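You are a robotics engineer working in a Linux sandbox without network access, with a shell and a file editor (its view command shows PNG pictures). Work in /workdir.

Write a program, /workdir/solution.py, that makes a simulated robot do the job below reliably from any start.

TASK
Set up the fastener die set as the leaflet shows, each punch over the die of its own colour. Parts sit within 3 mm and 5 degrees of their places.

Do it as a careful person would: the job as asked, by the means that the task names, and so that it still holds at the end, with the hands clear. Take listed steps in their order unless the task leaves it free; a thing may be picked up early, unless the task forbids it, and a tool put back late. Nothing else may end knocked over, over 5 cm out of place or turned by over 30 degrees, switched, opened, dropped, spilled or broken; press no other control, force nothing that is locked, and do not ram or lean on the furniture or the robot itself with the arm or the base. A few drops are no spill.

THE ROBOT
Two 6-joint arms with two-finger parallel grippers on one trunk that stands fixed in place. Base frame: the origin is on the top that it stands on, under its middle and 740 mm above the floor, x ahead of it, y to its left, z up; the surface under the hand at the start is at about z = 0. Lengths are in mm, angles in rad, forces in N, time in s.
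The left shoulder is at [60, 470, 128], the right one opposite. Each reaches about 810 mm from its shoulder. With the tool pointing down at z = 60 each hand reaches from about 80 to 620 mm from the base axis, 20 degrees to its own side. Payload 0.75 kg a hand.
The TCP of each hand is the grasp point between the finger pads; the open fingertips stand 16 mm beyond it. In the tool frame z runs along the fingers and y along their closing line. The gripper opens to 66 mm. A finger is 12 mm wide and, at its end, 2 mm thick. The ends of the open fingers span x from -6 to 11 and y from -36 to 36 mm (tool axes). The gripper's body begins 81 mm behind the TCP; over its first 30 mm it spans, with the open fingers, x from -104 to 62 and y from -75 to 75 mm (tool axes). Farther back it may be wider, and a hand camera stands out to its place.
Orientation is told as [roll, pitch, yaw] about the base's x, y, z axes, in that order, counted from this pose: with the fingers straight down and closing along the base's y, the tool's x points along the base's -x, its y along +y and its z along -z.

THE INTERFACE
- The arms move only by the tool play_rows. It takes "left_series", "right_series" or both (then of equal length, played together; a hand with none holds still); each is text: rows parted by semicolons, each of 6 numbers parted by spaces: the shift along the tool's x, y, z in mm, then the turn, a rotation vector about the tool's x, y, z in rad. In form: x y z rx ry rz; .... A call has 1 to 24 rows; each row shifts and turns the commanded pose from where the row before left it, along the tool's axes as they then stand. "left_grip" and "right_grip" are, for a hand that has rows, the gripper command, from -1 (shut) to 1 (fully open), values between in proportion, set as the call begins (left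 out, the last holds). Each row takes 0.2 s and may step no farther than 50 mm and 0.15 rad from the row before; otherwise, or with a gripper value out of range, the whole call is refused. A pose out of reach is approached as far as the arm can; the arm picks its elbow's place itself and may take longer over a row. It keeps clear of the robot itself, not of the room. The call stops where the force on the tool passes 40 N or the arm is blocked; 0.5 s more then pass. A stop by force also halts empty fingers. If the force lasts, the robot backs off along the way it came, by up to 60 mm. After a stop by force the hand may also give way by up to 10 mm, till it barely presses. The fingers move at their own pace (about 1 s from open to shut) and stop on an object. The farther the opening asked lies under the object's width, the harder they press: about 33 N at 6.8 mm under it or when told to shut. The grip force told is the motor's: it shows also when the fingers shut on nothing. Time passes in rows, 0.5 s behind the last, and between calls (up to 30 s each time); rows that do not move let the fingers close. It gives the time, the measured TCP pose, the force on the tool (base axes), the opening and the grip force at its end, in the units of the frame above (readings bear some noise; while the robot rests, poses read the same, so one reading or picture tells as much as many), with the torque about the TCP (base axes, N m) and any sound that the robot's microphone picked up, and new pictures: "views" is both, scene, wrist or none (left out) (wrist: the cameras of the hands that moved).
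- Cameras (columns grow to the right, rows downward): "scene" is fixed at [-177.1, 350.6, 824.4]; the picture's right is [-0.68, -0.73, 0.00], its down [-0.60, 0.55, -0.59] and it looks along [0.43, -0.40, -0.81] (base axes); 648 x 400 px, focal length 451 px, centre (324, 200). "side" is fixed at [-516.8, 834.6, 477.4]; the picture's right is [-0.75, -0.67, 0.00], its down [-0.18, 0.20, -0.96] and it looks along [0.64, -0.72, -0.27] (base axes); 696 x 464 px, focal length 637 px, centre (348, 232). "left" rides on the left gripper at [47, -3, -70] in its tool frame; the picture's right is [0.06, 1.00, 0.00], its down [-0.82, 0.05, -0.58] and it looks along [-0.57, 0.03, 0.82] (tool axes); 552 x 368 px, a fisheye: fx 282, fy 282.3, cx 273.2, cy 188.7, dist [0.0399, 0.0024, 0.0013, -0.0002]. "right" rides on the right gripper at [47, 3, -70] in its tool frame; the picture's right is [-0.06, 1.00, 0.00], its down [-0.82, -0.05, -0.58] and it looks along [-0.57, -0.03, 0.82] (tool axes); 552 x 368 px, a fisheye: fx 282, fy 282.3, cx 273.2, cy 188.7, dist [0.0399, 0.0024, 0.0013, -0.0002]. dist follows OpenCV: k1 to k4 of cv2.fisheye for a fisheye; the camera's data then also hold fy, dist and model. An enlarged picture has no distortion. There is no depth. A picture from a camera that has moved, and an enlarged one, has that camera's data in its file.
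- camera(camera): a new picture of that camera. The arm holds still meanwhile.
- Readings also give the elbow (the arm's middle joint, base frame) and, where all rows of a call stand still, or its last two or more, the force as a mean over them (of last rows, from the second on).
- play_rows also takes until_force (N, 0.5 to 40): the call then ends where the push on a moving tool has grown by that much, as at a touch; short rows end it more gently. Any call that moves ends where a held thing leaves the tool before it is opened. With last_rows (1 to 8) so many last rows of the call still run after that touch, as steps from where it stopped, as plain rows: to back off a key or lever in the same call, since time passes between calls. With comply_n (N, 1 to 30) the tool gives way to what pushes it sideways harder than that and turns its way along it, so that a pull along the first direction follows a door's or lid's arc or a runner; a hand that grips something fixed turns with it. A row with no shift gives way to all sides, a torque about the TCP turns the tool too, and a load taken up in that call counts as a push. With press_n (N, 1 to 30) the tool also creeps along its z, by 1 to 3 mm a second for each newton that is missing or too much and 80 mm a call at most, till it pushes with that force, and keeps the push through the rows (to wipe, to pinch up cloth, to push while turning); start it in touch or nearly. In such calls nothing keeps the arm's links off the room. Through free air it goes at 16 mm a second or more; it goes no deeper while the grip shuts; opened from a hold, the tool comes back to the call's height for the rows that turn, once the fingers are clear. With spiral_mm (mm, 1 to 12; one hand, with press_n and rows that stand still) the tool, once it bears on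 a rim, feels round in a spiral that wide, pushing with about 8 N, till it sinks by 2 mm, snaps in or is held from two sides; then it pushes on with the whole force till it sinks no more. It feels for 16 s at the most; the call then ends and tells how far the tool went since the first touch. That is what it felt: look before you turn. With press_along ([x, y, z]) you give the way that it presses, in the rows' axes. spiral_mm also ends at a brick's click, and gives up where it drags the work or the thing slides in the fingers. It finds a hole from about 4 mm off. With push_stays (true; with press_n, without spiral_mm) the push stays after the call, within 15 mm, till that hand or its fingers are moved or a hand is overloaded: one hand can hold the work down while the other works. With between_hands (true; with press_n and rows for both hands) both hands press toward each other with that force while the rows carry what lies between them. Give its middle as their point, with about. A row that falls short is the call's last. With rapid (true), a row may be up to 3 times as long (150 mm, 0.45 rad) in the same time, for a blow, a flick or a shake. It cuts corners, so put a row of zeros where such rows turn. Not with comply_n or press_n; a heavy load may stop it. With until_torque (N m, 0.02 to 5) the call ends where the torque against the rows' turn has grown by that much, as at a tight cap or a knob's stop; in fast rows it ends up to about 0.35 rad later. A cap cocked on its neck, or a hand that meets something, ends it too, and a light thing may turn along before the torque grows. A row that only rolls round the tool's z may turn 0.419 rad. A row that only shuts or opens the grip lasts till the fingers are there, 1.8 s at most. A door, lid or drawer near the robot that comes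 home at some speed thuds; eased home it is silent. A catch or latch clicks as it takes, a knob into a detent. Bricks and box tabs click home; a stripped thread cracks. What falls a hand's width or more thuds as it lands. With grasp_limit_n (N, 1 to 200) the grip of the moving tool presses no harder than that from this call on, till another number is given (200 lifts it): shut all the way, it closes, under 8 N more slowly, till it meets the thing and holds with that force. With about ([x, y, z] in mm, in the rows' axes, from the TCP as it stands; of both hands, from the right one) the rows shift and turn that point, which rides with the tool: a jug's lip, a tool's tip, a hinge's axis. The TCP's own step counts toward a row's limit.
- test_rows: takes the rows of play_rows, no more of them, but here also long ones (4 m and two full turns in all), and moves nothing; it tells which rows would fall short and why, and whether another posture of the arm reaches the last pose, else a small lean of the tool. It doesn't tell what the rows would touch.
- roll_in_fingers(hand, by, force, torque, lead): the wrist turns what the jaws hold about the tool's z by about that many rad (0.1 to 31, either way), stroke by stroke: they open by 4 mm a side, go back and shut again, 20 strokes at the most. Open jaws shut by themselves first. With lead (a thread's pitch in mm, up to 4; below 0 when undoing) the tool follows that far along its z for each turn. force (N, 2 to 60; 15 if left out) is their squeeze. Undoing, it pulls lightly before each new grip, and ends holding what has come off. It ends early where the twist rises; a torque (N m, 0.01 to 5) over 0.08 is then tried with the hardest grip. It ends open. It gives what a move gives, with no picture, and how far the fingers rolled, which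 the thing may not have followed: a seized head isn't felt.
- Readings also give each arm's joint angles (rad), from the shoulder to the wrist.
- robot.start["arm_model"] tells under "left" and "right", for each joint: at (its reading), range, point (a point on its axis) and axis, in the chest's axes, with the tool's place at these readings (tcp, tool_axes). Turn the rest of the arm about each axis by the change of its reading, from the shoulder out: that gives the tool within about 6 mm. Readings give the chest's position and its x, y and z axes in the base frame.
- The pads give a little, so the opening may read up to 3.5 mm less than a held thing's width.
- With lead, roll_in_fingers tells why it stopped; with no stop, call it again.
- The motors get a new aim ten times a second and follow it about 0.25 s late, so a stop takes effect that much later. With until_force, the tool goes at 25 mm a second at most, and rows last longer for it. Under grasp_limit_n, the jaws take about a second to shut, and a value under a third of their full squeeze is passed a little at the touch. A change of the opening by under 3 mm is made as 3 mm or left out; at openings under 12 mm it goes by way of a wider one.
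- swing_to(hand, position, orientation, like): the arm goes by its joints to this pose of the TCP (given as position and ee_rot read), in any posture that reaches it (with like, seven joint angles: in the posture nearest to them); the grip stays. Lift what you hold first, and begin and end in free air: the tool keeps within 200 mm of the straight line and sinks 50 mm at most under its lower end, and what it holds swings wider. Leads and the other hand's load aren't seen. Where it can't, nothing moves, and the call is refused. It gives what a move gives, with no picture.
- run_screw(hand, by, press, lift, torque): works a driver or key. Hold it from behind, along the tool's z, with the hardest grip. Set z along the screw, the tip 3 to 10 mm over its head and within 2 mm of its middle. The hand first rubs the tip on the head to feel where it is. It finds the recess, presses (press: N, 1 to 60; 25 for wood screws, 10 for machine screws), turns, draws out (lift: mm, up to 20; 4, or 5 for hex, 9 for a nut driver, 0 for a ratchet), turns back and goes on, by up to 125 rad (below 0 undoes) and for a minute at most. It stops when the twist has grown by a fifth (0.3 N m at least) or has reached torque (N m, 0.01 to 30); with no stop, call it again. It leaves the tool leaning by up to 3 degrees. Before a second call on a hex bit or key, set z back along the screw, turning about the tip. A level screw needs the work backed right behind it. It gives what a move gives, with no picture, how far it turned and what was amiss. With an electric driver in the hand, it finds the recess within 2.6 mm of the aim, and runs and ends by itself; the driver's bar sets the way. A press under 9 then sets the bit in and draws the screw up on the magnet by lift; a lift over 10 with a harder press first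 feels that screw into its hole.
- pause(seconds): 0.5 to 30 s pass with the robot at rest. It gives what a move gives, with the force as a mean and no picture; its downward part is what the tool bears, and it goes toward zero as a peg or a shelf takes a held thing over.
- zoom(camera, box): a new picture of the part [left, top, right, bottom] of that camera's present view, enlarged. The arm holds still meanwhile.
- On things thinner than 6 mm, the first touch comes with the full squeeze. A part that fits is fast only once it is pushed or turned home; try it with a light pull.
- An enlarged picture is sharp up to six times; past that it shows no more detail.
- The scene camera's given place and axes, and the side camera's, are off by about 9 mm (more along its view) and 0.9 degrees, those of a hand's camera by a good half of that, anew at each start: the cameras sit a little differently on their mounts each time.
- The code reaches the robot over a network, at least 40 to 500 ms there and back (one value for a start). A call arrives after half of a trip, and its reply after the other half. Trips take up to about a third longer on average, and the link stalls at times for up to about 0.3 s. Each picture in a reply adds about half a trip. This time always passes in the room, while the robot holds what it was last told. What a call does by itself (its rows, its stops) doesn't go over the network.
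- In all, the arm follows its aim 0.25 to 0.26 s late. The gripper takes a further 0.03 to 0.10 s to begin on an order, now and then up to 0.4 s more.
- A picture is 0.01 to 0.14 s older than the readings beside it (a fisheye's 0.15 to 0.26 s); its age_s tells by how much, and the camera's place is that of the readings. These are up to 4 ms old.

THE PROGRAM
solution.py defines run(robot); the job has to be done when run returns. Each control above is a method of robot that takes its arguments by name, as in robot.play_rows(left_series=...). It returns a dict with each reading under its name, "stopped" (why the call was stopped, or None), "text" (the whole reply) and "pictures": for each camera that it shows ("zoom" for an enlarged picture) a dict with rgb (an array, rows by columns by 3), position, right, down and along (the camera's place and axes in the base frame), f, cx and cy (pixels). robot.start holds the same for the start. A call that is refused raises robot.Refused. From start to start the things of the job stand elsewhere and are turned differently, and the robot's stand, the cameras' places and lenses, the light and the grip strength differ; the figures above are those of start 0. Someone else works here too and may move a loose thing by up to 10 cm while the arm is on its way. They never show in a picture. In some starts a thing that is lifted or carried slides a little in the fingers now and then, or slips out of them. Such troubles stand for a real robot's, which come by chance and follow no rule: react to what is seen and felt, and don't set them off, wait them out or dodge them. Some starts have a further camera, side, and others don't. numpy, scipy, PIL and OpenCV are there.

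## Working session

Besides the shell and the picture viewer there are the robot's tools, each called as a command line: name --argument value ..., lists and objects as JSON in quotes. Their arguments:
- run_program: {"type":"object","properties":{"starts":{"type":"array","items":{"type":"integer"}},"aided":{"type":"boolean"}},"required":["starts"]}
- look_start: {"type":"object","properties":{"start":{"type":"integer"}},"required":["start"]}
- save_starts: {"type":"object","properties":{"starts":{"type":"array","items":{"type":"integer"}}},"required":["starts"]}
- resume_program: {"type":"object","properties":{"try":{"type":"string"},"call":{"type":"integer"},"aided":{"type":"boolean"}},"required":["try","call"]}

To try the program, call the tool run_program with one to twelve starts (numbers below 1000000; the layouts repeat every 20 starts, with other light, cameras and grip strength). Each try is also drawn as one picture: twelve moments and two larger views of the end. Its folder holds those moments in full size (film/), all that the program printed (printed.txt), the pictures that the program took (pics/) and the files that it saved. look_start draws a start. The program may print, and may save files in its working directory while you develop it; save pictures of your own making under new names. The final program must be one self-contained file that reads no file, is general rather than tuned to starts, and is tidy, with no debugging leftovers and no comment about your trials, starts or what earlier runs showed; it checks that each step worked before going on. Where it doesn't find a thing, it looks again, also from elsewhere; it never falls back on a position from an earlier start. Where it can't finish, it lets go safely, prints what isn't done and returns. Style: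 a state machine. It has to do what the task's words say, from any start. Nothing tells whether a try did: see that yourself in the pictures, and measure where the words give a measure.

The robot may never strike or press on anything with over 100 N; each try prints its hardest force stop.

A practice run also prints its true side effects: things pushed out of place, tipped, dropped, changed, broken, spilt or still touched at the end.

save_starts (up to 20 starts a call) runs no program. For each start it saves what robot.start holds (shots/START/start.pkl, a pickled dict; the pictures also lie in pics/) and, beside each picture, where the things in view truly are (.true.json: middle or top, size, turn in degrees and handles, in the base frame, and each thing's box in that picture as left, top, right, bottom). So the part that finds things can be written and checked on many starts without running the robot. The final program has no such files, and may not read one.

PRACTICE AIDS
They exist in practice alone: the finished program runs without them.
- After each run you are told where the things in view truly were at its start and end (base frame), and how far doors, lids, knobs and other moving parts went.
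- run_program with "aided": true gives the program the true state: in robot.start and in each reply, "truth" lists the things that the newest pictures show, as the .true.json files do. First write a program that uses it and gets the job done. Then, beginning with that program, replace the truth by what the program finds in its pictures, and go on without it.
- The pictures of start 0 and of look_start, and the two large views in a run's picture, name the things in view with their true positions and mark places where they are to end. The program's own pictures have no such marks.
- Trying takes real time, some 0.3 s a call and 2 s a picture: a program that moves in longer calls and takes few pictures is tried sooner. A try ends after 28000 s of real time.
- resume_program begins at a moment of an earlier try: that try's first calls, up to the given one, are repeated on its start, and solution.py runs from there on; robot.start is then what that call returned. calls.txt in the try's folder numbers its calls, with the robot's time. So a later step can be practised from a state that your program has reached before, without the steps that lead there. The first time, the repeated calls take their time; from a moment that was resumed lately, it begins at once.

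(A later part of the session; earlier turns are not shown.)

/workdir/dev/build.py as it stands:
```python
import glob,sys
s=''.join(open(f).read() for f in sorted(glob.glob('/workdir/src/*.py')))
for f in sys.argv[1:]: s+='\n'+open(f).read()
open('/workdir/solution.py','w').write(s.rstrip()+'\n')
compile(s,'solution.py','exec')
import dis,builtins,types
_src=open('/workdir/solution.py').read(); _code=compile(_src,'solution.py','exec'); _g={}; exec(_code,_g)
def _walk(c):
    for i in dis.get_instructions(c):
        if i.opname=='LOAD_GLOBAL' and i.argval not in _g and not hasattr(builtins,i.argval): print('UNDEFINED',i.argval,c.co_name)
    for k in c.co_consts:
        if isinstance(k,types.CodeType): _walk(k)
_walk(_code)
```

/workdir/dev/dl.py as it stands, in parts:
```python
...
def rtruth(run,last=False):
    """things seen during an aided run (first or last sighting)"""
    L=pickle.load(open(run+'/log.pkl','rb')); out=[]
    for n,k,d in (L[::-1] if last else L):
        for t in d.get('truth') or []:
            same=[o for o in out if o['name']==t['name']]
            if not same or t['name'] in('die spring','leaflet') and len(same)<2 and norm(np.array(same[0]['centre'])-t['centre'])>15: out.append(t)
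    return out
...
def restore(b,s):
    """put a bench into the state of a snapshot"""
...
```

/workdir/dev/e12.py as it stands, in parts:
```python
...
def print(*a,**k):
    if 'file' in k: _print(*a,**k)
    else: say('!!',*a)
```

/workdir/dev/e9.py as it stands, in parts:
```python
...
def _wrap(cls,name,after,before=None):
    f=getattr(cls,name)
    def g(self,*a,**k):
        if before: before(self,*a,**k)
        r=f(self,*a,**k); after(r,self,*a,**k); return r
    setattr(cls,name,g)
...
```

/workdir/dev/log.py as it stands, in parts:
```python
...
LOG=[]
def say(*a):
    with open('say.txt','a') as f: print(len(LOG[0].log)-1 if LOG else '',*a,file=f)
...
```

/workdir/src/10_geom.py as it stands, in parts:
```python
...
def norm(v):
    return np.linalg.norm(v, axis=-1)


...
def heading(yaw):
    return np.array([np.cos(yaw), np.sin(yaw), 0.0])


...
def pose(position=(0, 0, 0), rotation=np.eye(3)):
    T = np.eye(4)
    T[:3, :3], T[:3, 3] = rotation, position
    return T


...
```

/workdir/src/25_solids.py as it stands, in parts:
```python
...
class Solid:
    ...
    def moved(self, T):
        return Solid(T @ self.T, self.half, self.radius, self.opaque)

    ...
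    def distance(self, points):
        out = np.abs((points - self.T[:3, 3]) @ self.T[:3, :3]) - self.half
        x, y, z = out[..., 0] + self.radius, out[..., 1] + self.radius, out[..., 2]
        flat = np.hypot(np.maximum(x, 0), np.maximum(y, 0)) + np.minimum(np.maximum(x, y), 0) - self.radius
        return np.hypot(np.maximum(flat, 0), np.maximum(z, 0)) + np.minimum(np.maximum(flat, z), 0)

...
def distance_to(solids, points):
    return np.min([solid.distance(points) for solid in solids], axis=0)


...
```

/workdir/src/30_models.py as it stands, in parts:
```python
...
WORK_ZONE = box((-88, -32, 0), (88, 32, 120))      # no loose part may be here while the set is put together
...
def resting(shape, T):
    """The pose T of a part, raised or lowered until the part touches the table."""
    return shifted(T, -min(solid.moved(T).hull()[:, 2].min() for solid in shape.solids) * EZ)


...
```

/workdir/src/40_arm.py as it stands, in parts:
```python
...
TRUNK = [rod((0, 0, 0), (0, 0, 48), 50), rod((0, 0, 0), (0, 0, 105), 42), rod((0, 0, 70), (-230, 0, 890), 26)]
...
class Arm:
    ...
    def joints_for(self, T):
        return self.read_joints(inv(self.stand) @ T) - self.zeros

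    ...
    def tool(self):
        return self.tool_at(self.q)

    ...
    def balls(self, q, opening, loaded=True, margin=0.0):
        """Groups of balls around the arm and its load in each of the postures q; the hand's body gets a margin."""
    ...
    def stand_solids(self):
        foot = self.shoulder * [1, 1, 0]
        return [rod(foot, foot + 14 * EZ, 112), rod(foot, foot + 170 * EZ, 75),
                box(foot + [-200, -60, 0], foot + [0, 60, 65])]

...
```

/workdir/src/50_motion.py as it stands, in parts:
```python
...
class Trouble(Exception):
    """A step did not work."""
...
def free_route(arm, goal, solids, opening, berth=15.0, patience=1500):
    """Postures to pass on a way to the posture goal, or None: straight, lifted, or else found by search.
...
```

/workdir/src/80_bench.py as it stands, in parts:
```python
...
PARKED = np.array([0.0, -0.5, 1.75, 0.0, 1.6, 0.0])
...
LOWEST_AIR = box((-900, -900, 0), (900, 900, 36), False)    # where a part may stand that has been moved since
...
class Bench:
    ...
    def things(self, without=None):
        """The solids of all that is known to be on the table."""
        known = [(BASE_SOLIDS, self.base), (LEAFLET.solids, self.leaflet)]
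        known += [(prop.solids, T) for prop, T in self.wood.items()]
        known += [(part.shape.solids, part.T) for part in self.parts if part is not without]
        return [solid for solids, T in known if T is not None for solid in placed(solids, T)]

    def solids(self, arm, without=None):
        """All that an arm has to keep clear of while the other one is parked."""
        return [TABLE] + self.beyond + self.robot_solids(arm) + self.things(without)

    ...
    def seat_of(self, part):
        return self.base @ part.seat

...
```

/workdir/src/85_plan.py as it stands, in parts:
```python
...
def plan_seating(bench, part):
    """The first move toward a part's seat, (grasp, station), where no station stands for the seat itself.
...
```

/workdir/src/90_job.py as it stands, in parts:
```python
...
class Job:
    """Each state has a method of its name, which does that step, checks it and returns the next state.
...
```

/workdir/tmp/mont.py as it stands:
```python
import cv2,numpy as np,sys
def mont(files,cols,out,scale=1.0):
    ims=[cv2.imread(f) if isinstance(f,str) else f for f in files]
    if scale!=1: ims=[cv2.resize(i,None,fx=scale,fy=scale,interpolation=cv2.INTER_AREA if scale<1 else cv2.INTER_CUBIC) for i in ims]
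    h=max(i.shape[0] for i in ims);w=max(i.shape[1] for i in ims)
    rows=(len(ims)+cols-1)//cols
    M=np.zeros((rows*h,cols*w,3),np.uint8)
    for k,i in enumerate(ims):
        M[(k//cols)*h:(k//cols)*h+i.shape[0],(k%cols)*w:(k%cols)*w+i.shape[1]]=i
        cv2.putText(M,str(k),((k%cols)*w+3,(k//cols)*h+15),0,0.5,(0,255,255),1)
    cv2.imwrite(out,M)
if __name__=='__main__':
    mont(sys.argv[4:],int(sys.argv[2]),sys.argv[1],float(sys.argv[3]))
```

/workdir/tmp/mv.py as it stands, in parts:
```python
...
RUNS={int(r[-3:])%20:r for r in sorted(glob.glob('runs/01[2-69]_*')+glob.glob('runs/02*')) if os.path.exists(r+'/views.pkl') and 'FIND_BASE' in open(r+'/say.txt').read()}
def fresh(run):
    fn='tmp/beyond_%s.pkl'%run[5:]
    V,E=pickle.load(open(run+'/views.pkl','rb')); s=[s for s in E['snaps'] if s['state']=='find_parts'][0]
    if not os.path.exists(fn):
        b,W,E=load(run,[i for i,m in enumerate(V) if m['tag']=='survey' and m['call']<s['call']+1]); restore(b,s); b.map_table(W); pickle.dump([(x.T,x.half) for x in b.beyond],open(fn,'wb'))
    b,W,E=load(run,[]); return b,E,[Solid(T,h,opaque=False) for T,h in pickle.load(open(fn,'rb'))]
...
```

```bash
cd /workdir && cat > tmp/mv2.py <<'EOF'
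import sys
_a=sys.argv[1:]; sys.argv=sys.argv[:1]
exec(open('tmp/mv.py').read())
cv2.setNumThreads(1)
rng=np.random.default_rng(int(_a[0]))
for k in sorted(RUNS)[int(_a[0])%2::2]:
    b,E,by=fresh(RUNS[k]); out=[]
    for trial in range(10):
        restore(b,[s for s in E['snaps'] if s['state']=='choose'][0]); b.beyond=by
        i=[0,0,0,1,2,3,4,6,7,8][trial]; p=b.parts[i]
        for a in b.arms: a.barred=[]; a.q=PARKED.copy()
        for x in b.parts[:i]: x.T,x.seated=b.seat_of(x),True
        for x in b.parts[i+1:]:
            if x.T is not None and WORK_ZONE.moved(b.base).distance(x.T[:3,3])<4: x.T=None
        T0=p.T
        if T0 is None: continue
        for _ in range(300):
            R=T0[:3,:3]; T=resting(p.shape,pose(T0[:3,3]+rng.uniform(60,100)*heading(rng.uniform(0,7)),R))
            pts=np.vstack([s.balls(6)[:,:3] for s in p.solids(T)])
            if distance_to(b.things(p)+TRUNK+[s for a in b.arms for s in a.stand_solids()],pts).min()>6: break
        else: continue
        p.T=T; b.leeway=0; tag=''
        for _ in range(9):
            g,s=plan_seating(b,p)
            if g is None:
                b.leeway+=2; tag+='L'
                if b.leeway>9: tag+='X'; break
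                continue
            q=g.arm.joints_for(g.tool(g.rise)); sol=b.solids(g.arm)+[LOWEST_AIR]
            if free_route(g.arm,q,sol,66): tag+='.' if s is None else 's'; break
            if free_route(g.arm,q,sol,66,7): tag+='n'; break
            g.arm.barred.append(q); tag+='B'
        out.append(tag)
        if len(tag)>2: print('  hard',k,p.name,T[:3,3].round(),tag,'r',int(min(norm((T[:3,3]-a.shoulder)[:2]) for a in b.arms)),'near',distance_to(b.things(p),T[:3,3]).round())
    print(k,*out,flush=True)
EOF
export OMP_NUM_THREADS=1 OPENBLAS_NUM_THREADS=1; (timeout 570 python tmp/mv2.py 0 > tmp/mv_0.txt 2>&1 &) ; timeout 570 python tmp/mv2.py 1 > tmp/mv_1.txt 2>&1; sleep 3; cat tmp/mv_0.txt tmp/mv_1.txt
```

```text
0 . . . . . . . . . .
2 . . . . . . . . . .
4 . . . . s . . . . .
6 s s s . . . . . . .
8 . . . . . . . . s .
10 . . . . . . . . . .
12 . . . . . . . . . .
14 . . . . . . . . . .
16 . . . . s . . . . .
18 . . . . . . . . . .
1 . . . . s . . . . .
3 . . . . . . . . . .
5 . . . . . . . . . .
  hard 7 snap punch [ 159. -387.   19.] LLs r 128 near 72.0
7 . . . s s . . LLs . .
9 . . . . s . . . . .
11 . . . . s . . . s .
13 . . . s . . . . . .
15 . . . . . . . s . .
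17 . s . . . . . . . .
19 . . . . . . . . . .
```

```bash
cd /workdir && grep -n -v "recog\|finish \|learn\|found" runs/023_start408/say.txt | awk '/No way was found to bring the snap punch/{f=1} f' | head -5; grep -v "recog\|finish \|learn\|  found" runs/023_start408/say.txt | awk '/bring the snap punch/{f=1} f' | grep -v "SURVEY\|FIND_PARTS\|CHOOSE" | head -60 | cut -c1-150; cat tmp/n.py
```

```text
663 !! No way was found to bring the snap punch to its seat.
699 !! No way was found to bring the snap punch to its seat.
744   plan snap punch right beta 40 open 35.0 stop [ -80. -110.   19.]
744 == APPROACH snap punch t=1260 cpu=96
748   sight snap punch v229 sup 0.84 seen 0.00 [ 0.2 -0.2 -0.3  0.1  0.2 -0. ]
748 == GRASP snap punch t=1268 cpu=96
749   straight z=55.6 [ 0.9  2.1 -0.9 -0.1  0.  -0.2] F [-2.1  1.   3.4]
750   settle [ 0.6 -0.4 -1.1 -0.3  0.1 -0.1] F [ 1.1  6.6 -1.6]
752   straight z=34.1 [-1.5  1.6  4.4 -0.  -0.1 -0.3] F [ 1.3  0.5 -2.7]
753   straight z=34.1 [-1.4  1.6  4.3 -0.  -0.1 -0.2] F [-0.2  0.4  1.2]
754   straight z=34.1 [-1.3  0.6  5.4 -0.4 -0.1 -0.2] F [-0.2  1.7 -0.1]
756   straight z=34.1 [-1.3  1.4  4.7 -0.1 -0.1 -0.2] F [-0.5  0.1  2.4]
756 !! GRASP: something holds the right hand back
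756 == RECOVER snap punch t=1280 cpu=96
760   grip 34.9 34.9
761   straight z=127.8 [ 1.4 -2.2 -1.9  0.2 -0.3  0. ] F [ 0.4 -1.3 -4.6]
799 !! No way was found to bring the snap punch to its seat.
839   plan snap punch right beta 45 open 35.0 stop [ -80. -110.   19.]
839 == APPROACH snap punch t=1407 cpu=108
843   sight snap punch v261 sup 0.83 seen 0.00 [ 0.3 -0.3 -0.7 -0.   0.1  0. ]
843 == GRASP snap punch t=1416 cpu=109
844   straight z=52.9 [-0.3  2.2 -0.6 -0.1  0.  -0.2] F [-1.1  2.2  2.5]
845   settle [ 0.2  0.4 -0.9 -0.2  0.   0. ] F [-0.7  5.7 -2.6]
846   straight z=31.4 [ 0.3  0.2  0.8  0.2 -0.2  0. ] F [1.3 2.1 2.3]
846   settle [ 0.3  0.2  0.8  0.2 -0.2  0. ] F [1.3 2.1 2.3]
848   grip 0 17.9
849   straight z=72.3 [-0.2  0.5 -2.  -0.2 -0.1  0. ] F [ 0.6 -1.1 -5.8]
849 == CARRY snap punch t=1428 cpu=109
851   sight snap punch v262 sup 0.84 seen 0.00 [ 0.6  0.2 -0.  -0.2  0.6 -0. ]
856   sight snap punch v263 sup 0.94 seen 0.00 [-0.1 -0.1  0.2 -0.1 -0.1  0. ]
856 == SET_DOWN snap punch t=1444 cpu=110
857   straight z=38.5 [-0.6  0.2 -0.3 -0.2 -0.2 -0.1] F [0.2 0.4 1.9]
857   settle [-0.6  0.2  0.7 -0.2 -0.2 -0.1] F [0.2 0.4 1.9]
858   straight z=31.5 [ 0.5  0.9  0.7  0.1 -0.2 -0. ] F [-2.5  1.2  5.2]
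858 == RELEASE snap punch t=1449 cpu=110
860   grip 35.0 34.9
861   straight z=77.5 [ 2.1 -1.2 -1.8 -0.1 -0.5  0. ] F [ 0.7  0.  -5.1]
863   sight snap punch v264 sup 0.82 seen 0.00 [ 1.   0.8 -0.5  0.2 -0.1  0. ]
863   plan snap punch right beta 0 open 35.0 stop None
863 == APPROACH snap punch t=1456 cpu=112
867   sight snap punch v265 sup 0.84 seen 0.00 [-1.3 -0.3  0.4 -0.2  0.1 -0. ]
867 == GRASP snap punch t=1463 cpu=112
868   straight z=65.9 [-0.2 -0.3  1.   0.1 -0.  -0.2] F [1.4 1.9 3.9]
868   settle [-0.2 -0.3  1.   0.1 -0.  -0.2] F [1.4 1.9 3.9]
869   straight z=41.9 [ 0.   0.4  1.8  0.2  0.1 -0.3] F [-0.4  0.4  2.8]
870   settle [ 0.5 -0.7 -0.8 -0.   0.   0.2] F [-1.4  1.4  2.5]
872   grip 0 17.9
873   straight z=85.8 [ 2.6 -0.5 -1.1 -0.2 -0.3 -0.1] F [ 0.1 -0.5 -5.6]
873 == CARRY snap punch t=1475 cpu=112
875   sight snap punch v266 sup 0.88 seen 0.00 [ 0.4  0.6 -0.2  0.4  0.2  0. ]
881   sight snap punch v267 sup 0.89 seen 0.00 [0.  0.1 0.  0.1 0.1 0. ]
881 == INSERT snap punch t=1497 cpu=115
882   straight z=125.2 [-0.5  0.  -1.9 -0.3  0.2  0.2] F [1.5 3.  2. ]
884   seat v268 [ 1.   0.3 -0.8 -0.2 -0.   0.1]
885   sight snap punch v269 sup 0.86 seen 0.00 [-0.2  0.3  0.3  0.1 -0.1 -0. ]
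893   settle [ 0.4 -0.2 -0.5  0.4 -0.5 -0. ] F [ 0.8  7.5 -1.2]
894   straight z=110.5 [-0.6 -0.2 -0.2  0.3  0.2 -0.1] F [-0.5  1.4  3.3]
895   straight z=96.5 [-0.4 -0.5 -1.9 -0.2  0.   0.5] F [-0.3 -2.1  1. ]
896   straight z=91.5 [-0.3 -0.1  2.2 -0.2  0.   0.4] F [-0.3 -0.4  7.8]
896 == RELEASE snap punch t=1519 cpu=115
exec(open('dev/dl.py').read())
run,a,z=sys.argv[1],int(sys.argv[2]),int(sys.argv[3]); run='runs/'+run
L=pickle.load(open(run+'/log.pkl','rb')); b,V,E=load(run,[]); restore(b,snap_at(E,z)); arm=b.working
for i in range(a,z+1):
    n,k,d=L[i]
    if 'left_position' in d:
        arm.update(d); rows=k.get(arm.name+'_series')
        s=np.array([r.split() for r in rows.split(';')],float).sum(0)*[1,1,1,57,57,57] if rows else ''
        print(i,n,arm.tool[:3,3],(arm.q*1000).round(),arm.force,s, 'OOR' if 'out of reach' in d['text'] else '')
```

```bash
cd /workdir && cat dev/resume.py; cat tmp/resume.json; echo; cat dev/e10.py | head -20; grep "==" runs/023_start437/say.txt | sed -n 1,16p
```

```text
def resumed(robot):
    import json,glob
    run,call=json.load(open('/workdir/tmp/resume.json')); run='/workdir/runs/'+run
    L=pickle.load(open(run+'/log.pkl','rb')); V,E=pickle.load(open(run+'/views.pkl','rb')); st=L[0][2]
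    for h in ('left','right'): st['pictures'][h]['rgb']=cv2.imread(sorted(glob.glob(run+'/pics/*_%s.png'%h))[0])[:,:,::-1]
    robot.start=st; robot.log[0]=('start',{},robot.strip(st)); job=Job(robot); b=job.bench; s=[s for s in E['snaps'] if s['call']==call and s['state']=='choose'][0]
    b.calibration=Calibration(b.arms,s['base']); b.calibration.x=s['x']
    for a,e in zip(b.arms,s['x'][3:].reshape(2,-1)): a.correct(e*ARM_SPREAD)
    b.base,b.leaflet,b.bare=s['base'],s['leaflet'],s['bare']; b.wood={p:s['wood'][p.name] for p in (HOLDER,REST) if p.name in s['wood']}
    b.beyond=[Solid(T,h,opaque=False) for T,h in s['beyond']]
    for p,(T,se) in zip(b.parts,s['parts']): p.T,p.seated=T,se
    b.working=b.arms[s['working']=='right']; job.driver.call('pause',seconds=.5)
    return job
run=logged(lambda robot: resumed(robot).run(State.CHOOSE))
["012_start303",184]

_r=np.random.default_rng(1)
def _insert(self):
    driver, part, leave, arm = self.driver, self.part, self.leave, self.take.arm
    say('== INSERT',part.name)
    driver.straight(arm, leave.tool(part.depth + 8), 5)
    self.aim_at(self.bench.sight_seat(part)); self.look_in_hand(); self.aim_at(leave.T)
    for k in range(3):
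        off=heading(_r.uniform(0,6.3))*(2.5 if 'die' in part.name else 3.5)*(k<2)
        driver.settle(arm, shifted(leave.tool(part.depth + 3),off), 0.5, 1.3)
        driver.straight(arm, shifted(leave.tool(part.depth-6),off), 2, free=False)
        if change_to(leave.tool(part.depth-6), arm.tool)[2] > 3.5:
            say('>> before',part.name,_d(change_to(leave.tool(),arm.tool))); t=_t()
            r=driver.call("play_rows", press_n=8, spiral_mm=6, press_along=(-arm.tool[2, :3]).tolist(), **{arm.name + "_series": "0 0 0 0 0 0"})
            say('>> after',_d(change_to(leave.tool(),arm.tool)),arm.force,'dt %.1f'%(_t()-t),r['stopped'],[l[:200] for l in r['text'].split('\n') if not l.startswith(('left_','right_','chest','t:','truth','right joints'))])
            driver.anchor(arm); say('>> anchored',_d(change_to(leave.tool(),arm.tool)),arm.force)
        else: say('>> went in',part.name,off.round(1))
        if k<2:
            driver.straight(arm, leave.tool(part.depth + 6), 3, free=False); self.look_in_hand(); self.aim_at(leave.T)
    for height in [*np.arange(part.depth - 20, 3, -14), -1]:
        driver.straight(arm, leave.tool(height), 2, free=False)
0 == FIND_BASE  t=0 cpu=0
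9 == CALIBRATE  t=11 cpu=3
53 == SURVEY  t=110 cpu=7
131 == CALIBRATE  t=218 cpu=11
160 == FIND_PARTS  t=278 cpu=14
220 == CHOOSE  t=359 cpu=27
220 == APPROACH snap die t=359 cpu=28
225 == GRASP snap die t=376 cpu=28
231 == CARRY snap die t=388 cpu=28
237 == INSERT snap die t=396 cpu=29
244 == RELEASE snap die t=406 cpu=29
249 == CHOOSE  t=413 cpu=30
249 == APPROACH eyelet die t=413 cpu=30
254 == GRASP eyelet die t=424 cpu=31
259 == CARRY eyelet die t=435 cpu=31
265 == INSERT eyelet die t=444 cpu=31
```

```bash
cd /workdir && echo '["023_start437",220]' > tmp/resume.json && cat > dev/e13.py <<'EOF'
MOST_SETBACKS=1
def _carry(self): raise Trouble('test')
Job.carry=_carry
_wrap(Driver,'touch_down',lambda r,s,arm:say('!! touched',arm.tool[:3,3],arm.force,LOG[0].log[-1][2]['stopped']))
EOF
python dev/build.py dev/log.py dev/e9.py dev/resume.py dev/e13.py
```

```text
(no output)
```

resume_program --try "023_start437" --call 220 --aided true

```text
start 437: the program ran to its end; ended at 420 s after 29 calls; force stops 0; side effects: none; picture: runs/024_start437/film.png
truly, at the start (base frame, mm): snap die middle [226.0, 45.0, 12.0], turned 50.0 degrees; snap punch middle [530.0, -317.0, 19.0], turned 28.0 degrees; eyelet die middle [96.0, -80.0, 12.0], turned 129.0 degrees; eyelet punch middle [325.0, -211.0, 19.0], turned 111.0 degrees; rivet die middle [88.0, 128.0, 12.0], turned 34.0 degrees; rivet punch middle [303.0, -80.0, 19.0], turned -104.0 degrees; die spring middle [305.0, -162.0, 20.0], turned 34.0 degrees; die spring middle [-2.0, 129.0, 20.0], turned -79.0 degrees; punch plate middle [351.0, -436.0, 18.0], turned 175.0 degrees; plate rest middle [287.0, -439.0, 6.0], turned -18.0 degrees; punch holder middle [417.0, -276.0, 17.0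], turned -45.0 degrees; leaflet middle [673.0, 305.0, 133.0], turned 135.0 degrees; reel cheek middle [693.0, 608.0, 9.0], turned 135.0 degrees; leaflet middle [493.0, -13.0, 133.0], turned -41.0 degrees; scrap tray middle [643.0, 743.0, 11.0], turned 135.0 degrees
truly, at the end (base frame, mm): snap die middle [227.0, 58.0, 12.0], turned 49.0 degrees; snap punch middle [530.0, -317.0, 19.0], turned 28.0 degrees; eyelet die middle [96.0, -80.0, 12.0], turned 129.0 degrees; eyelet punch middle [325.0, -211.0, 19.0], turned 111.0 degrees; rivet die middle [88.0, 128.0, 12.0], turned 34.0 degrees; rivet punch middle [303.0, -80.0, 19.0], turned -104.0 degrees; die spring middle [305.0, -162.0, 20.0], turned 34.0 degrees; die spring middle [-2.0, 129.0, 20.0], turned -79.0 degrees; punch plate middle [351.0, -436.0, 18.0], turned 175.0 degrees; plate rest middle [287.0, -439.0, 6.0], turned -18.0 degrees; punch holder middle [417.0, -276.0, 17.0], turned -45.0 degrees
CARRY: test
CARRY: test
CARRY: test
CARRY: test
CARRY: test
Not in place: snap die, eyelet die, rivet die, left spring, right spring, punch plate, snap punch, eyelet punch, rivet punch.
```

```bash
cd /workdir && tail -14 runs/024*/say.txt | cut -c1-200
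```

```text
14 == RECOVER snap die t=391 cpu=1
17   straight z=150.0 [ 0.1 -0.5  0.3 -0.1  0.  -0. ] F [-2.2 -8.8 -4.5]
17 !! CARRY: test
17 == RECOVER snap die t=395 cpu=1
20   straight z=150.0 [-0.3 -0.1  0.2  0.1  0.1 -0. ] F [-0.8 -4.9 -2.5]
20 !! CARRY: test
20 == RECOVER snap die t=398 cpu=1
23   straight z=150.0 [-0.4 -0.7  0.7 -0.1  0.1  0. ] F [-2.4 -9.2 -5.1]
23 !! CARRY: test
23 == FINISH snap die t=401 cpu=1
24 !! touched [220.6   59.19  29.41] [1.5 2.1 3.9] None
26   grip 36.0 35.5
27   straight z=74.5 [-0.3 -0.3  4.7  0.8 -0.1  0. ] F [ 0.3 -0.8 -4.5]
29 !! Not in place: snap die, eyelet die, rivet die, left spring, right spring, punch plate, snap punch, eyelet punch, rivet punch.
```

```bash
cd /workdir
python dev/build.py dev/log.py dev/e9.py
```

```text
(no output)
```

run_program --starts '[406,400,403,411,412,413]' --aided true

```text
start 406: the program ran to its end; ended at 1729 s after 1044 calls; force stops 0; side effects: none; picture: runs/025_start406/film.png
truly, at the start (base frame, mm): snap die middle [152.0, 231.0, 12.0], turned -70.0 degrees; snap punch middle [331.0, -458.0, 19.0], turned 84.0 degrees; eyelet die middle [446.0, -167.0, 12.0], turned 82.0 degrees; eyelet punch middle [246.0, -262.0, 31.0], turned 29.0 degrees; rivet die middle [143.0, -56.0, 12.0], turned 148.0 degrees; rivet punch middle [358.0, -281.0, 19.0], turned 145.0 degrees; die spring middle [229.0, -120.0, 20.0], turned 79.0 degrees; die spring middle [185.0, 56.0, 20.0], turned 160.0 degrees; punch plate middle [232.0, -318.0, 7.0], turned -42.0 degrees; punch holder middle [417.0, -276.0, 17.0], turned -45.0 degrees; plate rest middle [368.0, -368.0, 6.0], turned -45.0 degrees; leaflet middle [673.0, 305.0, 133.0], turned 135.0 degrees; leaflet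 middle [386.0, 108.0, 133.0], turned -45.0 degrees; reel cheek middle [693.0, 608.0, 9.0], turned 135.0 degrees; scrap tray middle [643.0, 742.0, 11.0], turned 135.0 degrees
truly, at the end (base frame, mm): snap die middle [167.0, -153.0, 24.0], turned -51.0 degrees; snap punch middle [167.0, -153.0, 72.0], turned -164.0 degrees; eyelet die middle [191.0, -176.0, 24.0], turned 35.0 degrees; eyelet punch middle [191.0, -177.0, 72.0], turned 59.0 degrees; rivet die middle [215.0, -201.0, 24.0], turned 18.0 degrees; rivet punch middle [215.0, -200.0, 72.0], turned 54.0 degrees; die spring middle [239.0, -225.0, 42.0], turned 107.0 degrees; die spring middle [143.0, -128.0, 42.0], turned 167.0 degrees; punch plate middle [191.0, -177.0, 69.0], turned 135.0 degrees; plate rest middle [368.0, -368.0, 6.0], turned -45.0 degrees; punch holder middle [417.0, -276.0, 17.0], turned -45.0 degrees; leaflet middle [386.0, 108.0, 133.0], turned -45.0 degrees
GRASP: the left arm was stopped: stopped in row 7 (left hand): the held thing left the tool; the commanded pose is now the measured one
CARRY: the right arm was stopped: stopped in row 4 (right hand): the held thing left the tool; the commanded pose is now the measured one
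CARRY: the right arm was stopped: stopped in row 17 (right hand): the held thing left the tool; the commanded pose is now the measured one
INSERT: the rivet die did not slide into its seat
The die set is set up.

start 400: the program ran to its end; ended at 975 s after 581 calls; force stops 0; side effects: none; picture: runs/025_start400/film.png
truly, at the start (base frame, mm): snap die middle [342.0, 115.0, 12.0], turned -156.0 degrees; snap punch middle [165.0, -182.0, 19.0], turned -144.0 degrees; eyelet die middle [223.0, 204.0, 12.0], turned -29.0 degrees; eyelet punch middle [180.0, -82.0, 19.0], turned 115.0 degrees; rivet die middle [135.0, 195.0, 12.0], turned 144.0 degrees; rivet punch middle [302.0, -43.0, 19.0], turned -101.0 degrees; die spring middle [429.0, -23.0, 20.0], turned -78.0 degrees; die spring middle [375.0, 33.0, 20.0], turned -158.0 degrees; punch plate middle [290.0, -374.0, 7.0], turned 4.0 degrees; punch holder middle [350.0, -240.0, 17.0], turned -90.0 degrees; leaflet middle [579.0, -61.0, 133.0], turned -86.0 degrees; plate rest middle [250.0, -270.0, 6.0], turned -90.0 degrees
truly, at the end (base frame, mm): snap die middle [260.0, 24.0, 24.0], turned -22.0 degrees; snap punch middle [260.0, 24.0, 72.0], turned -141.0 degrees; eyelet die middle [260.0, -10.0, 24.0], turned 91.0 degrees; eyelet punch middle [260.0, -10.0, 72.0], turned 178.0 degrees; rivet die middle [260.0, -44.0, 24.0], turned -5.0 degrees; rivet punch middle [260.0, -44.0, 72.0], turned -11.0 degrees; die spring middle [260.0, -78.0, 42.0], turned -69.0 degrees; die spring middle [260.0, 58.0, 42.0], turned -168.0 degrees; punch plate middle [260.0, -10.0, 69.0], turned 90.0 degrees; plate rest middle [250.0, -270.0, 6.0], turned -90.0 degrees; punch holder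 middle [350.0, -240.0, 17.0], turned -90.0 degrees
INSERT: the rivet die did not slide into its seat
The die set is set up.

start 403: the program ran to its end; ended at 960 s after 548 calls; force stops 0; side effects: none; picture: runs/025_start403/film.png
truly, at the start (base frame, mm): snap die middle [212.0, -54.0, 12.0], turned 151.0 degrees; snap punch middle [320.0, -307.0, 19.0], turned -157.0 degrees; eyelet die middle [79.0, -105.0, 12.0], turned -115.0 degrees; eyelet punch middle [203.0, -119.0, 19.0], turned 78.0 degrees; rivet die middle [132.0, -126.0, 12.0], turned -102.0 degrees; rivet punch middle [281.0, -241.0, 19.0], turned 63.0 degrees; die spring middle [41.0, 93.0, 20.0], turned 11.0 degrees; die spring middle [109.0, -58.0, 20.0], turned -21.0 degrees; punch plate middle [397.0, -242.0, 7.0], turned -43.0 degrees; punch holder middle [417.0, -346.0, 17.0], turned -45.0 degrees; plate rest middle [368.0, -438.0, 6.0], turned -45.0 degrees; leaflet middle [456.0, -59.0, 133.0], turned -47.0 degrees
truly, at the end (base frame, mm): snap die middle [167.0, -223.0, 24.0], turned -145.0 degrees; snap punch middle [167.0, -223.0, 72.0], turned -56.0 degrees; eyelet die middle [191.0, -248.0, 24.0], turned 141.0 degrees; eyelet punch middle [191.0, -247.0, 72.0], turned -50.0 degrees; rivet die middle [215.0, -271.0, 24.0], turned 83.0 degrees; rivet punch middle [215.0, -271.0, 72.0], turned 3.0 degrees; die spring middle [143.0, -199.0, 42.0], turned 168.0 degrees; die spring middle [240.0, -296.0, 42.0], turned -136.0 degrees; punch plate middle [191.0, -247.0, 69.0], turned -45.0 degrees; plate rest middle [368.0, -438.0, 6.0], turned -45.0 degrees; punch holder middle [417.0, -346.0, 17.0], turned -45.0 degrees
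The die set is set up.

start 411: the program ran to its end; ended at 1128 s after 676 calls; force stops 0; side effects: none; picture: runs/025_start411/film.png
truly, at the start (base frame, mm): snap die middle [357.0, 96.0, 12.0], turned -8.0 degrees; snap punch middle [476.0, -106.0, 19.0], turned 18.0 degrees; eyelet die middle [218.0, 54.0, 12.0], turned -179.0 degrees; eyelet punch middle [156.0, -132.0, 19.0], turned 143.0 degrees; rivet die middle [450.0, 96.0, 12.0], turned -106.0 degrees; rivet punch middle [430.0, -123.0, 19.0], turned -137.0 degrees; die spring middle [416.0, 12.0, 20.0], turned 131.0 degrees; die spring middle [127.0, 123.0, 20.0], turned 125.0 degrees; punch plate middle [459.0, -279.0, 7.0], turned -91.0 degrees; plate rest middle [211.0, -224.0, 6.0], turned -69.0 degrees; punch holder middle [400.0, -290.0, 17.0], turned -90.0 degrees; leaflet middle [608.0, 61.0, 133.0], turned -88.0 degrees
truly, at the end (base frame, mm): snap die middle [310.0, -26.0, 24.0], turned 118.0 degrees; snap punch middle [310.0, -26.0, 72.0], turned 35.0 degrees; eyelet die middle [310.0, -60.0, 24.0], turned 167.0 degrees; eyelet punch middle [310.0, -61.0, 72.0], turned -88.0 degrees; rivet die middle [310.0, -94.0, 24.0], turned 73.0 degrees; rivet punch middle [309.0, -95.0, 72.0], turned -95.0 degrees; die spring middle [310.0, -128.0, 42.0], turned -145.0 degrees; die spring middle [310.0, 8.0, 42.0], turned 147.0 degrees; punch plate middle [310.0, -60.0, 69.0], turned -90.0 degrees; punch holder middle [400.0, -290.0, 17.0], turned -90.0 degrees; plate rest middle [211.0, -224.0, 6.0], turned -69.0 degrees
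The die set is set up.

start 412: the program ran to its end; ended at 1185 s after 686 calls; force stops 0; side effects: none; picture: runs/025_start412/film.png
truly, at the start (base frame, mm): snap die middle [387.0, 138.0, 12.0], turned 114.0 degrees; snap punch middle [235.0, -223.0, 19.0], turned -11.0 degrees; eyelet die middle [260.0, -28.0, 12.0], turned 134.0 degrees; eyelet punch middle [222.0, -133.0, 19.0], turned 176.0 degrees; rivet die middle [185.0, -63.0, 12.0], turned 64.0 degrees; rivet punch middle [314.0, -159.0, 31.0], turned -40.0 degrees; die spring middle [176.0, 6.0, 20.0], turned 133.0 degrees; die spring middle [259.0, 104.0, 20.0], turned -101.0 degrees; punch plate middle [267.0, -326.0, 15.0], turned 171.0 degrees; punch holder middle [400.0, -290.0, 17.0], turned -90.0 degrees; plate rest middle [329.0, -295.0, 6.0], turned -86.0 degrees; leaflet middle [633.0, -56.0, 133.0], turned -101.0 degrees
truly, at the end (base frame, mm): snap die middle [310.0, -26.0, 24.0], turned -109.0 degrees; snap punch middle [311.0, -26.0, 72.0], turned -139.0 degrees; eyelet die middle [310.0, -60.0, 24.0], turned 27.0 degrees; eyelet punch middle [310.0, -60.0, 72.0], turned -173.0 degrees; rivet die middle [310.0, -94.0, 24.0], turned -97.0 degrees; rivet punch middle [311.0, -94.0, 72.0], turned 141.0 degrees; die spring middle [310.0, 8.0, 42.0], turned 148.0 degrees; die spring middle [310.0, -128.0, 42.0], turned -78.0 degrees; punch plate middle [310.0, -60.0, 69.0], turned 90.0 degrees; plate rest middle [329.0, -295.0, 6.0], turned -86.0 degrees; punch holder middle [400.0, -290.0, 17.0], turned -90.0 degrees
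GRASP: the right arm was stopped: stopped in row 11 (right hand): the held thing left the tool; the commanded pose is now the measured one
The die set is set up.

start 413: the program ran to its end; ended at 1062 s after 611 calls; force stops 0; side effects: none; picture: runs/025_start413/film.png
truly, at the start (base frame, mm): snap die middle [416.0, -46.0, 12.0], turned -128.0 degrees; snap punch middle [-235.0, 286.0, 19.0], turned 125.0 degrees; eyelet die middle [127.0, -7.0, 12.0], turned 100.0 degrees; eyelet punch middle [104.0, -53.0, 19.0], turned -90.0 degrees; rivet die middle [245.0, -42.0, 12.0], turned 44.0 degrees; rivet punch middle [-67.0, 100.0, 19.0], turned -141.0 degrees; die spring middle [153.0, -105.0, 20.0], turned -58.0 degrees; die spring middle [279.0, -238.0, 20.0], turned 100.0 degrees; punch plate middle [83.0, 252.0, 13.0], turned 25.0 degrees
truly, at the end (base frame, mm): snap die middle [116.0, 82.0, 24.0], turned -13.0 degrees; snap punch middle [116.0, 81.0, 72.0], turned -135.0 degrees; eyelet die middle [92.0, 106.0, 24.0], turned -19.0 degrees; eyelet punch middle [92.0, 105.0, 72.0], turned -83.0 degrees; rivet die middle [68.0, 130.0, 24.0], turned -120.0 degrees; rivet punch middle [68.0, 129.0, 72.0], turned 34.0 degrees; die spring middle [44.0, 154.0, 42.0], turned 173.0 degrees; die spring middle [140.0, 58.0, 42.0], turned 142.0 degrees; punch plate middle [92.0, 106.0, 69.0], turned 135.0 degrees
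The die set is set up.
```

run_program --starts '[401,404,405,407,409,410]' --aided true

```text
start 401: the program ran to its end; ended at 1254 s after 690 calls; force stops 0; side effects: none; picture: runs/026_start401/film.png
truly, at the start (base frame, mm): snap die middle [305.0, 102.0, 12.0], turned 80.0 degrees; snap punch middle [411.0, -143.0, 19.0], turned -64.0 degrees; eyelet die middle [220.0, 200.0, 12.0], turned -161.0 degrees; eyelet punch middle [471.0, 9.0, 19.0], turned 131.0 degrees; rivet die middle [288.0, 179.0, 12.0], turned 14.0 degrees; rivet punch middle [213.0, -285.0, 19.0], turned -28.0 degrees; die spring middle [371.0, 380.0, 20.0], turned -57.0 degrees; die spring middle [331.0, 274.0, 20.0], turned -51.0 degrees; punch plate middle [330.0, -366.0, 19.0], turned -92.0 degrees; punch holder middle [400.0, -290.0, 17.0], turned -90.0 degrees; plate rest middle [330.0, -366.0, 6.0], turned -92.0 degrees; leaflet middle [650.0, -37.0, 133.0], turned -96.0 degrees
truly, at the end (base frame, mm): snap die middle [310.0, -26.0, 24.0], turned -132.0 degrees; snap punch middle [310.0, -26.0, 72.0], turned -34.0 degrees; eyelet die middle [310.0, -60.0, 24.0], turned 82.0 degrees; eyelet punch middle [310.0, -60.0, 72.0], turned 88.0 degrees; rivet die middle [310.0, -94.0, 24.0], turned -171.0 degrees; rivet punch middle [310.0, -93.0, 72.0], turned 3.0 degrees; die spring middle [310.0, 8.0, 42.0], turned -96.0 degrees; die spring middle [310.0, -129.0, 42.0], turned 51.0 degrees; punch plate middle [310.0, -60.0, 69.0], turned -90.0 degrees; plate rest middle [330.0, -366.0, 6.0], turned -92.0 degrees; punch holder middle [400.0, -290.0, 17.0], turned -90.0 degrees
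GRASP: the right arm was stopped: stopped in row 9 (right hand): the held thing left the tool; the commanded pose is now the measured one
The die set is set up.

start 404: the program ran to its end; ended at 933 s after 579 calls; force stops 0; side effects: none; picture: runs/026_start404/film.png
truly, at the start (base frame, mm): snap die middle [505.0, 0.0, 12.0], turned -11.0 degrees; snap punch middle [357.0, -424.0, 19.0], turned -179.0 degrees; eyelet die middle [416.0, -159.0, 12.0], turned -96.0 degrees; eyelet punch middle [487.0, -186.0, 19.0], turned 57.0 degrees; rivet die middle [310.0, 95.0, 12.0], turned -66.0 degrees; rivet punch middle [469.0, -312.0, 19.0], turned 60.0 degrees; die spring middle [429.0, 113.0, 20.0], turned 1.0 degrees; die spring middle [259.0, 180.0, 20.0], turned -18.0 degrees; punch plate middle [206.0, -322.0, 7.0], turned 110.0 degrees; punch holder middle [400.0, -290.0, 17.0], turned -90.0 degrees; plate rest middle [300.0, -320.0, 6.0], turned -90.0 degrees; leaflet middle [656.0, -53.0, 133.0], turned -96.0 degrees
truly, at the end (base frame, mm): snap die middle [310.0, -26.0, 24.0], turned 55.0 degrees; snap punch middle [310.0, -26.0, 72.0], turned -121.0 degrees; eyelet die middle [310.0, -60.0, 24.0], turned 13.0 degrees; eyelet punch middle [310.0, -60.0, 72.0], turned 103.0 degrees; rivet die middle [310.0, -94.0, 24.0], turned 156.0 degrees; rivet punch middle [310.0, -94.0, 72.0], turned 122.0 degrees; die spring middle [310.0, -128.0, 42.0], turned 64.0 degrees; die spring middle [310.0, 8.0, 42.0], turned -19.0 degrees; punch plate middle [310.0, -60.0, 69.0], turned 90.0 degrees; plate rest middle [300.0, -320.0, 6.0], turned -90.0 degrees; punch holder middle [400.0, -290.0, 17.0], turned -90.0 degrees
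The die set is set up.

start 405: the program ran to its end; ended at 992 s after 640 calls; force stops 0; side effects: none; picture: runs/026_start405/film.png
truly, at the start (base frame, mm): snap die middle [321.0, -127.0, 12.0], turned 91.0 degrees; snap punch middle [144.0, -202.0, 19.0], turned 119.0 degrees; eyelet die middle [373.0, -87.0, 12.0], turned 10.0 degrees; eyelet punch middle [317.0, -199.0, 19.0], turned -153.0 degrees; rivet die middle [191.0, 350.0, 12.0], turned 99.0 degrees; rivet punch middle [150.0, -126.0, 19.0], turned 150.0 degrees; die spring middle [337.0, 56.0, 20.0], turned 70.0 degrees; die spring middle [216.0, 172.0, 20.0], turned 178.0 degrees; punch plate middle [225.0, -388.0, 16.0], turned 86.0 degrees; punch holder middle [300.0, -290.0, 17.0], turned -90.0 degrees; leaflet middle [542.0, -144.0, 133.0], turned -81.0 degrees; plate rest middle [186.0, -350.0, 6.0], turned -90.0 degrees
truly, at the end (base frame, mm): snap die middle [210.0, -26.0, 24.0], turned 127.0 degrees; snap punch middle [210.0, -26.0, 72.0], turned 132.0 degrees; eyelet die middle [210.0, -60.0, 24.0], turned 32.0 degrees; eyelet punch middle [210.0, -60.0, 72.0], turned -155.0 degrees; rivet die middle [210.0, -94.0, 24.0], turned -81.0 degrees; rivet punch middle [210.0, -94.0, 72.0], turned 87.0 degrees; die spring middle [210.0, -128.0, 42.0], turned 97.0 degrees; die spring middle [210.0, 8.0, 42.0], turned 172.0 degrees; punch plate middle [210.0, -60.0, 69.0], turned 90.0 degrees; punch holder middle [300.0, -290.0, 17.0], turned -90.0 degrees; plate rest middle [186.0, -350.0, 6.0], turned -91.0 degrees
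CARRY: the right arm was stopped: stopped in row 13 (right hand): the held thing left the tool; the commanded pose is now the measured one
INSERT: the rivet punch did not slide into its seat
The die set is set up.

start 407: the program ran to its end; ended at 975 s after 599 calls; force stops 0; side effects: none; picture: runs/026_start407/film.png
truly, at the start (base frame, mm): snap die middle [112.0, -32.0, 12.0], turned 77.0 degrees; snap punch middle [169.0, -327.0, 19.0], turned -136.0 degrees; eyelet die middle [360.0, 117.0, 12.0], turned -174.0 degrees; eyelet punch middle [313.0, -295.0, 19.0], turned -105.0 degrees; rivet die middle [253.0, 201.0, 12.0], turned 163.0 degrees; rivet punch middle [290.0, -382.0, 19.0], turned 66.0 degrees; die spring middle [316.0, 134.0, 20.0], turned 30.0 degrees; die spring middle [330.0, 75.0, 20.0], turned -78.0 degrees; punch plate middle [192.0, -256.0, 13.0], turned -170.0 degrees; punch holder middle [350.0, -340.0, 17.0], turned -90.0 degrees; leaflet middle [566.0, -64.0, 133.0], turned -83.0 degrees; plate rest middle [247.0, -373.0, 6.0], turned -89.0 degrees
truly, at the end (base frame, mm): snap die middle [260.0, -76.0, 24.0], turned 34.0 degrees; snap punch middle [260.0, -77.0, 72.0], turned -105.0 degrees; eyelet die middle [260.0, -110.0, 24.0], turned 86.0 degrees; eyelet punch middle [260.0, -111.0, 72.0], turned 161.0 degrees; rivet die middle [260.0, -144.0, 24.0], turned -33.0 degrees; rivet punch middle [260.0, -144.0, 72.0], turned 122.0 degrees; die spring middle [260.0, -43.0, 42.0], turned 16.0 degrees; die spring middle [260.0, -178.0, 42.0], turned 178.0 degrees; punch plate middle [260.0, -110.0, 69.0], turned -90.0 degrees; punch holder middle [350.0, -340.0, 17.0], turned -90.0 degrees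; plate rest middle [247.0, -373.0, 6.0], turned -89.0 degrees
The die set is set up.

start 409: the program ran to its end; ended at 1079 s after 670 calls; force stops 0; side effects: none; picture: runs/026_start409/film.png
truly, at the start (base frame, mm): snap die middle [466.0, -65.0, 12.0], turned -154.0 degrees; snap punch middle [310.0, -180.0, 19.0], turned 45.0 degrees; eyelet die middle [378.0, -16.0, 12.0], turned 161.0 degrees; eyelet punch middle [369.0, 57.0, 19.0], turned 27.0 degrees; rivet die middle [437.0, 36.0, 12.0], turned -93.0 degrees; rivet punch middle [447.0, -119.0, 19.0], turned -24.0 degrees; die spring middle [428.0, 148.0, 20.0], turned -159.0 degrees; die spring middle [227.0, 96.0, 20.0], turned 150.0 degrees; punch plate middle [237.0, -305.0, 14.0], turned -39.0 degrees; punch holder middle [400.0, -290.0, 17.0], turned -90.0 degrees; plate rest middle [290.0, -318.0, 6.0], turned -84.0 degrees; leaflet middle [623.0, -45.0, 133.0], turned -93.0 degrees
truly, at the end (base frame, mm): snap die middle [310.0, -26.0, 24.0], turned -103.0 degrees; snap punch middle [310.0, -26.0, 72.0], turned 18.0 degrees; eyelet die middle [310.0, -60.0, 24.0], turned -158.0 degrees; eyelet punch middle [310.0, -60.0, 72.0], turned 60.0 degrees; rivet die middle [310.0, -94.0, 24.0], turned 148.0 degrees; rivet punch middle [310.0, -94.0, 72.0], turned 22.0 degrees; die spring middle [310.0, 8.0, 42.0], turned -178.0 degrees; die spring middle [310.0, -128.0, 42.0], turned 131.0 degrees; punch plate middle [310.0, -60.0, 69.0], turned -90.0 degrees; plate rest middle [290.0, -318.0, 6.0], turned -84.0 degrees; punch holder middle [400.0, -290.0, 17.0], turned -90.0 degrees
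APPROACH: the punch plate is not where it was
INSERT: the eyelet punch did not slide into its seat
The die set is set up.

start 410: the program ran to its end; ended at 930 s after 565 calls; force stops 0; side effects: none; picture: runs/026_start410/film.png
truly, at the start (base frame, mm): snap die middle [232.0, -10.0, 12.0], turned -69.0 degrees; snap punch middle [523.0, -259.0, 19.0], turned 28.0 degrees; eyelet die middle [285.0, -126.0, 12.0], turned 99.0 degrees; eyelet punch middle [238.0, -98.0, 19.0], turned -53.0 degrees; rivet die middle [340.0, -176.0, 12.0], turned 27.0 degrees; rivet punch middle [189.0, -66.0, 19.0], turned 67.0 degrees; die spring middle [86.0, 47.0, 20.0], turned -173.0 degrees; die spring middle [12.0, 202.0, 20.0], turned -153.0 degrees; punch plate middle [290.0, -455.0, 10.0], turned 105.0 degrees; plate rest middle [288.0, -393.0, 6.0], turned -24.0 degrees; punch holder middle [417.0, -276.0, 17.0], turned -45.0 degrees; leaflet middle [673.0, 305.0, 133.0], turned 135.0 degrees; reel cheek middle [693.0, 608.0, 9.0], turned 135.0 degrees
truly, at the end (base frame, mm): snap die middle [167.0, -152.0, 24.0], turned 1.0 degrees; snap punch middle [167.0, -153.0, 72.0], turned 125.0 degrees; eyelet die middle [191.0, -176.0, 24.0], turned 63.0 degrees; eyelet punch middle [191.0, -177.0, 72.0], turned 16.0 degrees; rivet die middle [215.0, -201.0, 24.0], turned -67.0 degrees; rivet punch middle [215.0, -201.0, 72.0], turned 122.0 degrees; die spring middle [239.0, -225.0, 42.0], turned -170.0 degrees; die spring middle [143.0, -129.0, 42.0], turned 104.0 degrees; punch plate middle [191.0, -177.0, 69.0], turned -45.0 degrees; plate rest middle [288.0, -393.0, 6.0], turned -24.0 degrees; punch holder middle [417.0, -276.0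, 17.0], turned -45.0 degrees
The die set is set up.
```

```bash
cd /workdir && cat > tmp/tt.py <<'EOF'
exec(open('dev/dl.py').read())
for r in sys.argv[1:]:
    ts=rtruth(r,True)
    print(r, [t for t in ts if t['name']=='snap die'])
    print({k for t in ts for k in t})
EOF
python tmp/tt.py runs/025_start406 runs/026_start401; for r in runs/025_start406 runs/025_start412 runs/026_start401 runs/026_start405; do grep -B3 -A0 "left the tool" $r/say.txt | grep "==" ; grep "  found" $r/say.txt | cut -c1-100; done
```

```text
runs/025_start406 [{'name': 'snap die', 'centre': [167.0, -153.0, 24.0], 'size': [20.0, 20.0, 24.0], 'yaw': -51.0, 'tilt': 0, 'foot_top_z': [12.0, 36.0]}]
{'centre', 'foot_top_z', 'tilt', 'yaw', 'size', 'name'}
runs/026_start401 [{'name': 'snap die', 'centre': [310.0, -26.0, 24.0], 'size': [20.0, 20.0, 24.0], 'yaw': -132.0, 'tilt': 0, 'foot_top_z': [12.0, 36.0]}]
{'centre', 'foot_top_z', 'tilt', 'yaw', 'size', 'name'}
383 == CARRY rivet die t=613 cpu=46
514 == CARRY punch plate t=812 cpu=101
232   found snap die [143. 231.  11.] 0 eyelet die [ 443. -162.   12.] 0 rivet die [138. -56.  11.] 
294   found snap die [140. 233.  11.] 0 eyelet die [ 443. -162.   12.] 0 rivet die [138. -56.  11.] 
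499   found rivet die [ 204. -228.   31.] 89 left spring [178.  57.  20.] 179 right spring [ 225. -1
568   found rivet die [ 204. -228.   31.] 89 left spring [178.  57.  20.] 179 right spring [ 225. -1
776   found rivet die [ 209. -197.   28.] 57 left spring [178.  57.  20.] 179 right spring [ 225. -1
215   found snap die [387. 141.  12.] 0 eyelet die [262. -26.  12.] 0 rivet die [187. -61.  12.] 0 l
510   found snap punch [ 268. -262.   19.] 179 eyelet punch [ 225. -131.   19.] 0 rivet punch [ 317.
245   found snap die [304. 103.  12.] 0 eyelet die [220. 201.  12.] 0 rivet die [288. 180.  11.] 0 l
402   found rivet die [197. -11.  11.] 0 left spring [372. 381.  20.] 0 right spring [331. 274.  19.
376 == CARRY right spring t=608 cpu=35
224   found snap die [ 317. -126.   12.] 0 eyelet die [369. -85.  12.] 0 rivet die [186. 351.  11.] 
424   found right spring [344. -69.  10.] 89 punch plate [ 221. -387.   15.] 26 snap punch [ 140. -2
```

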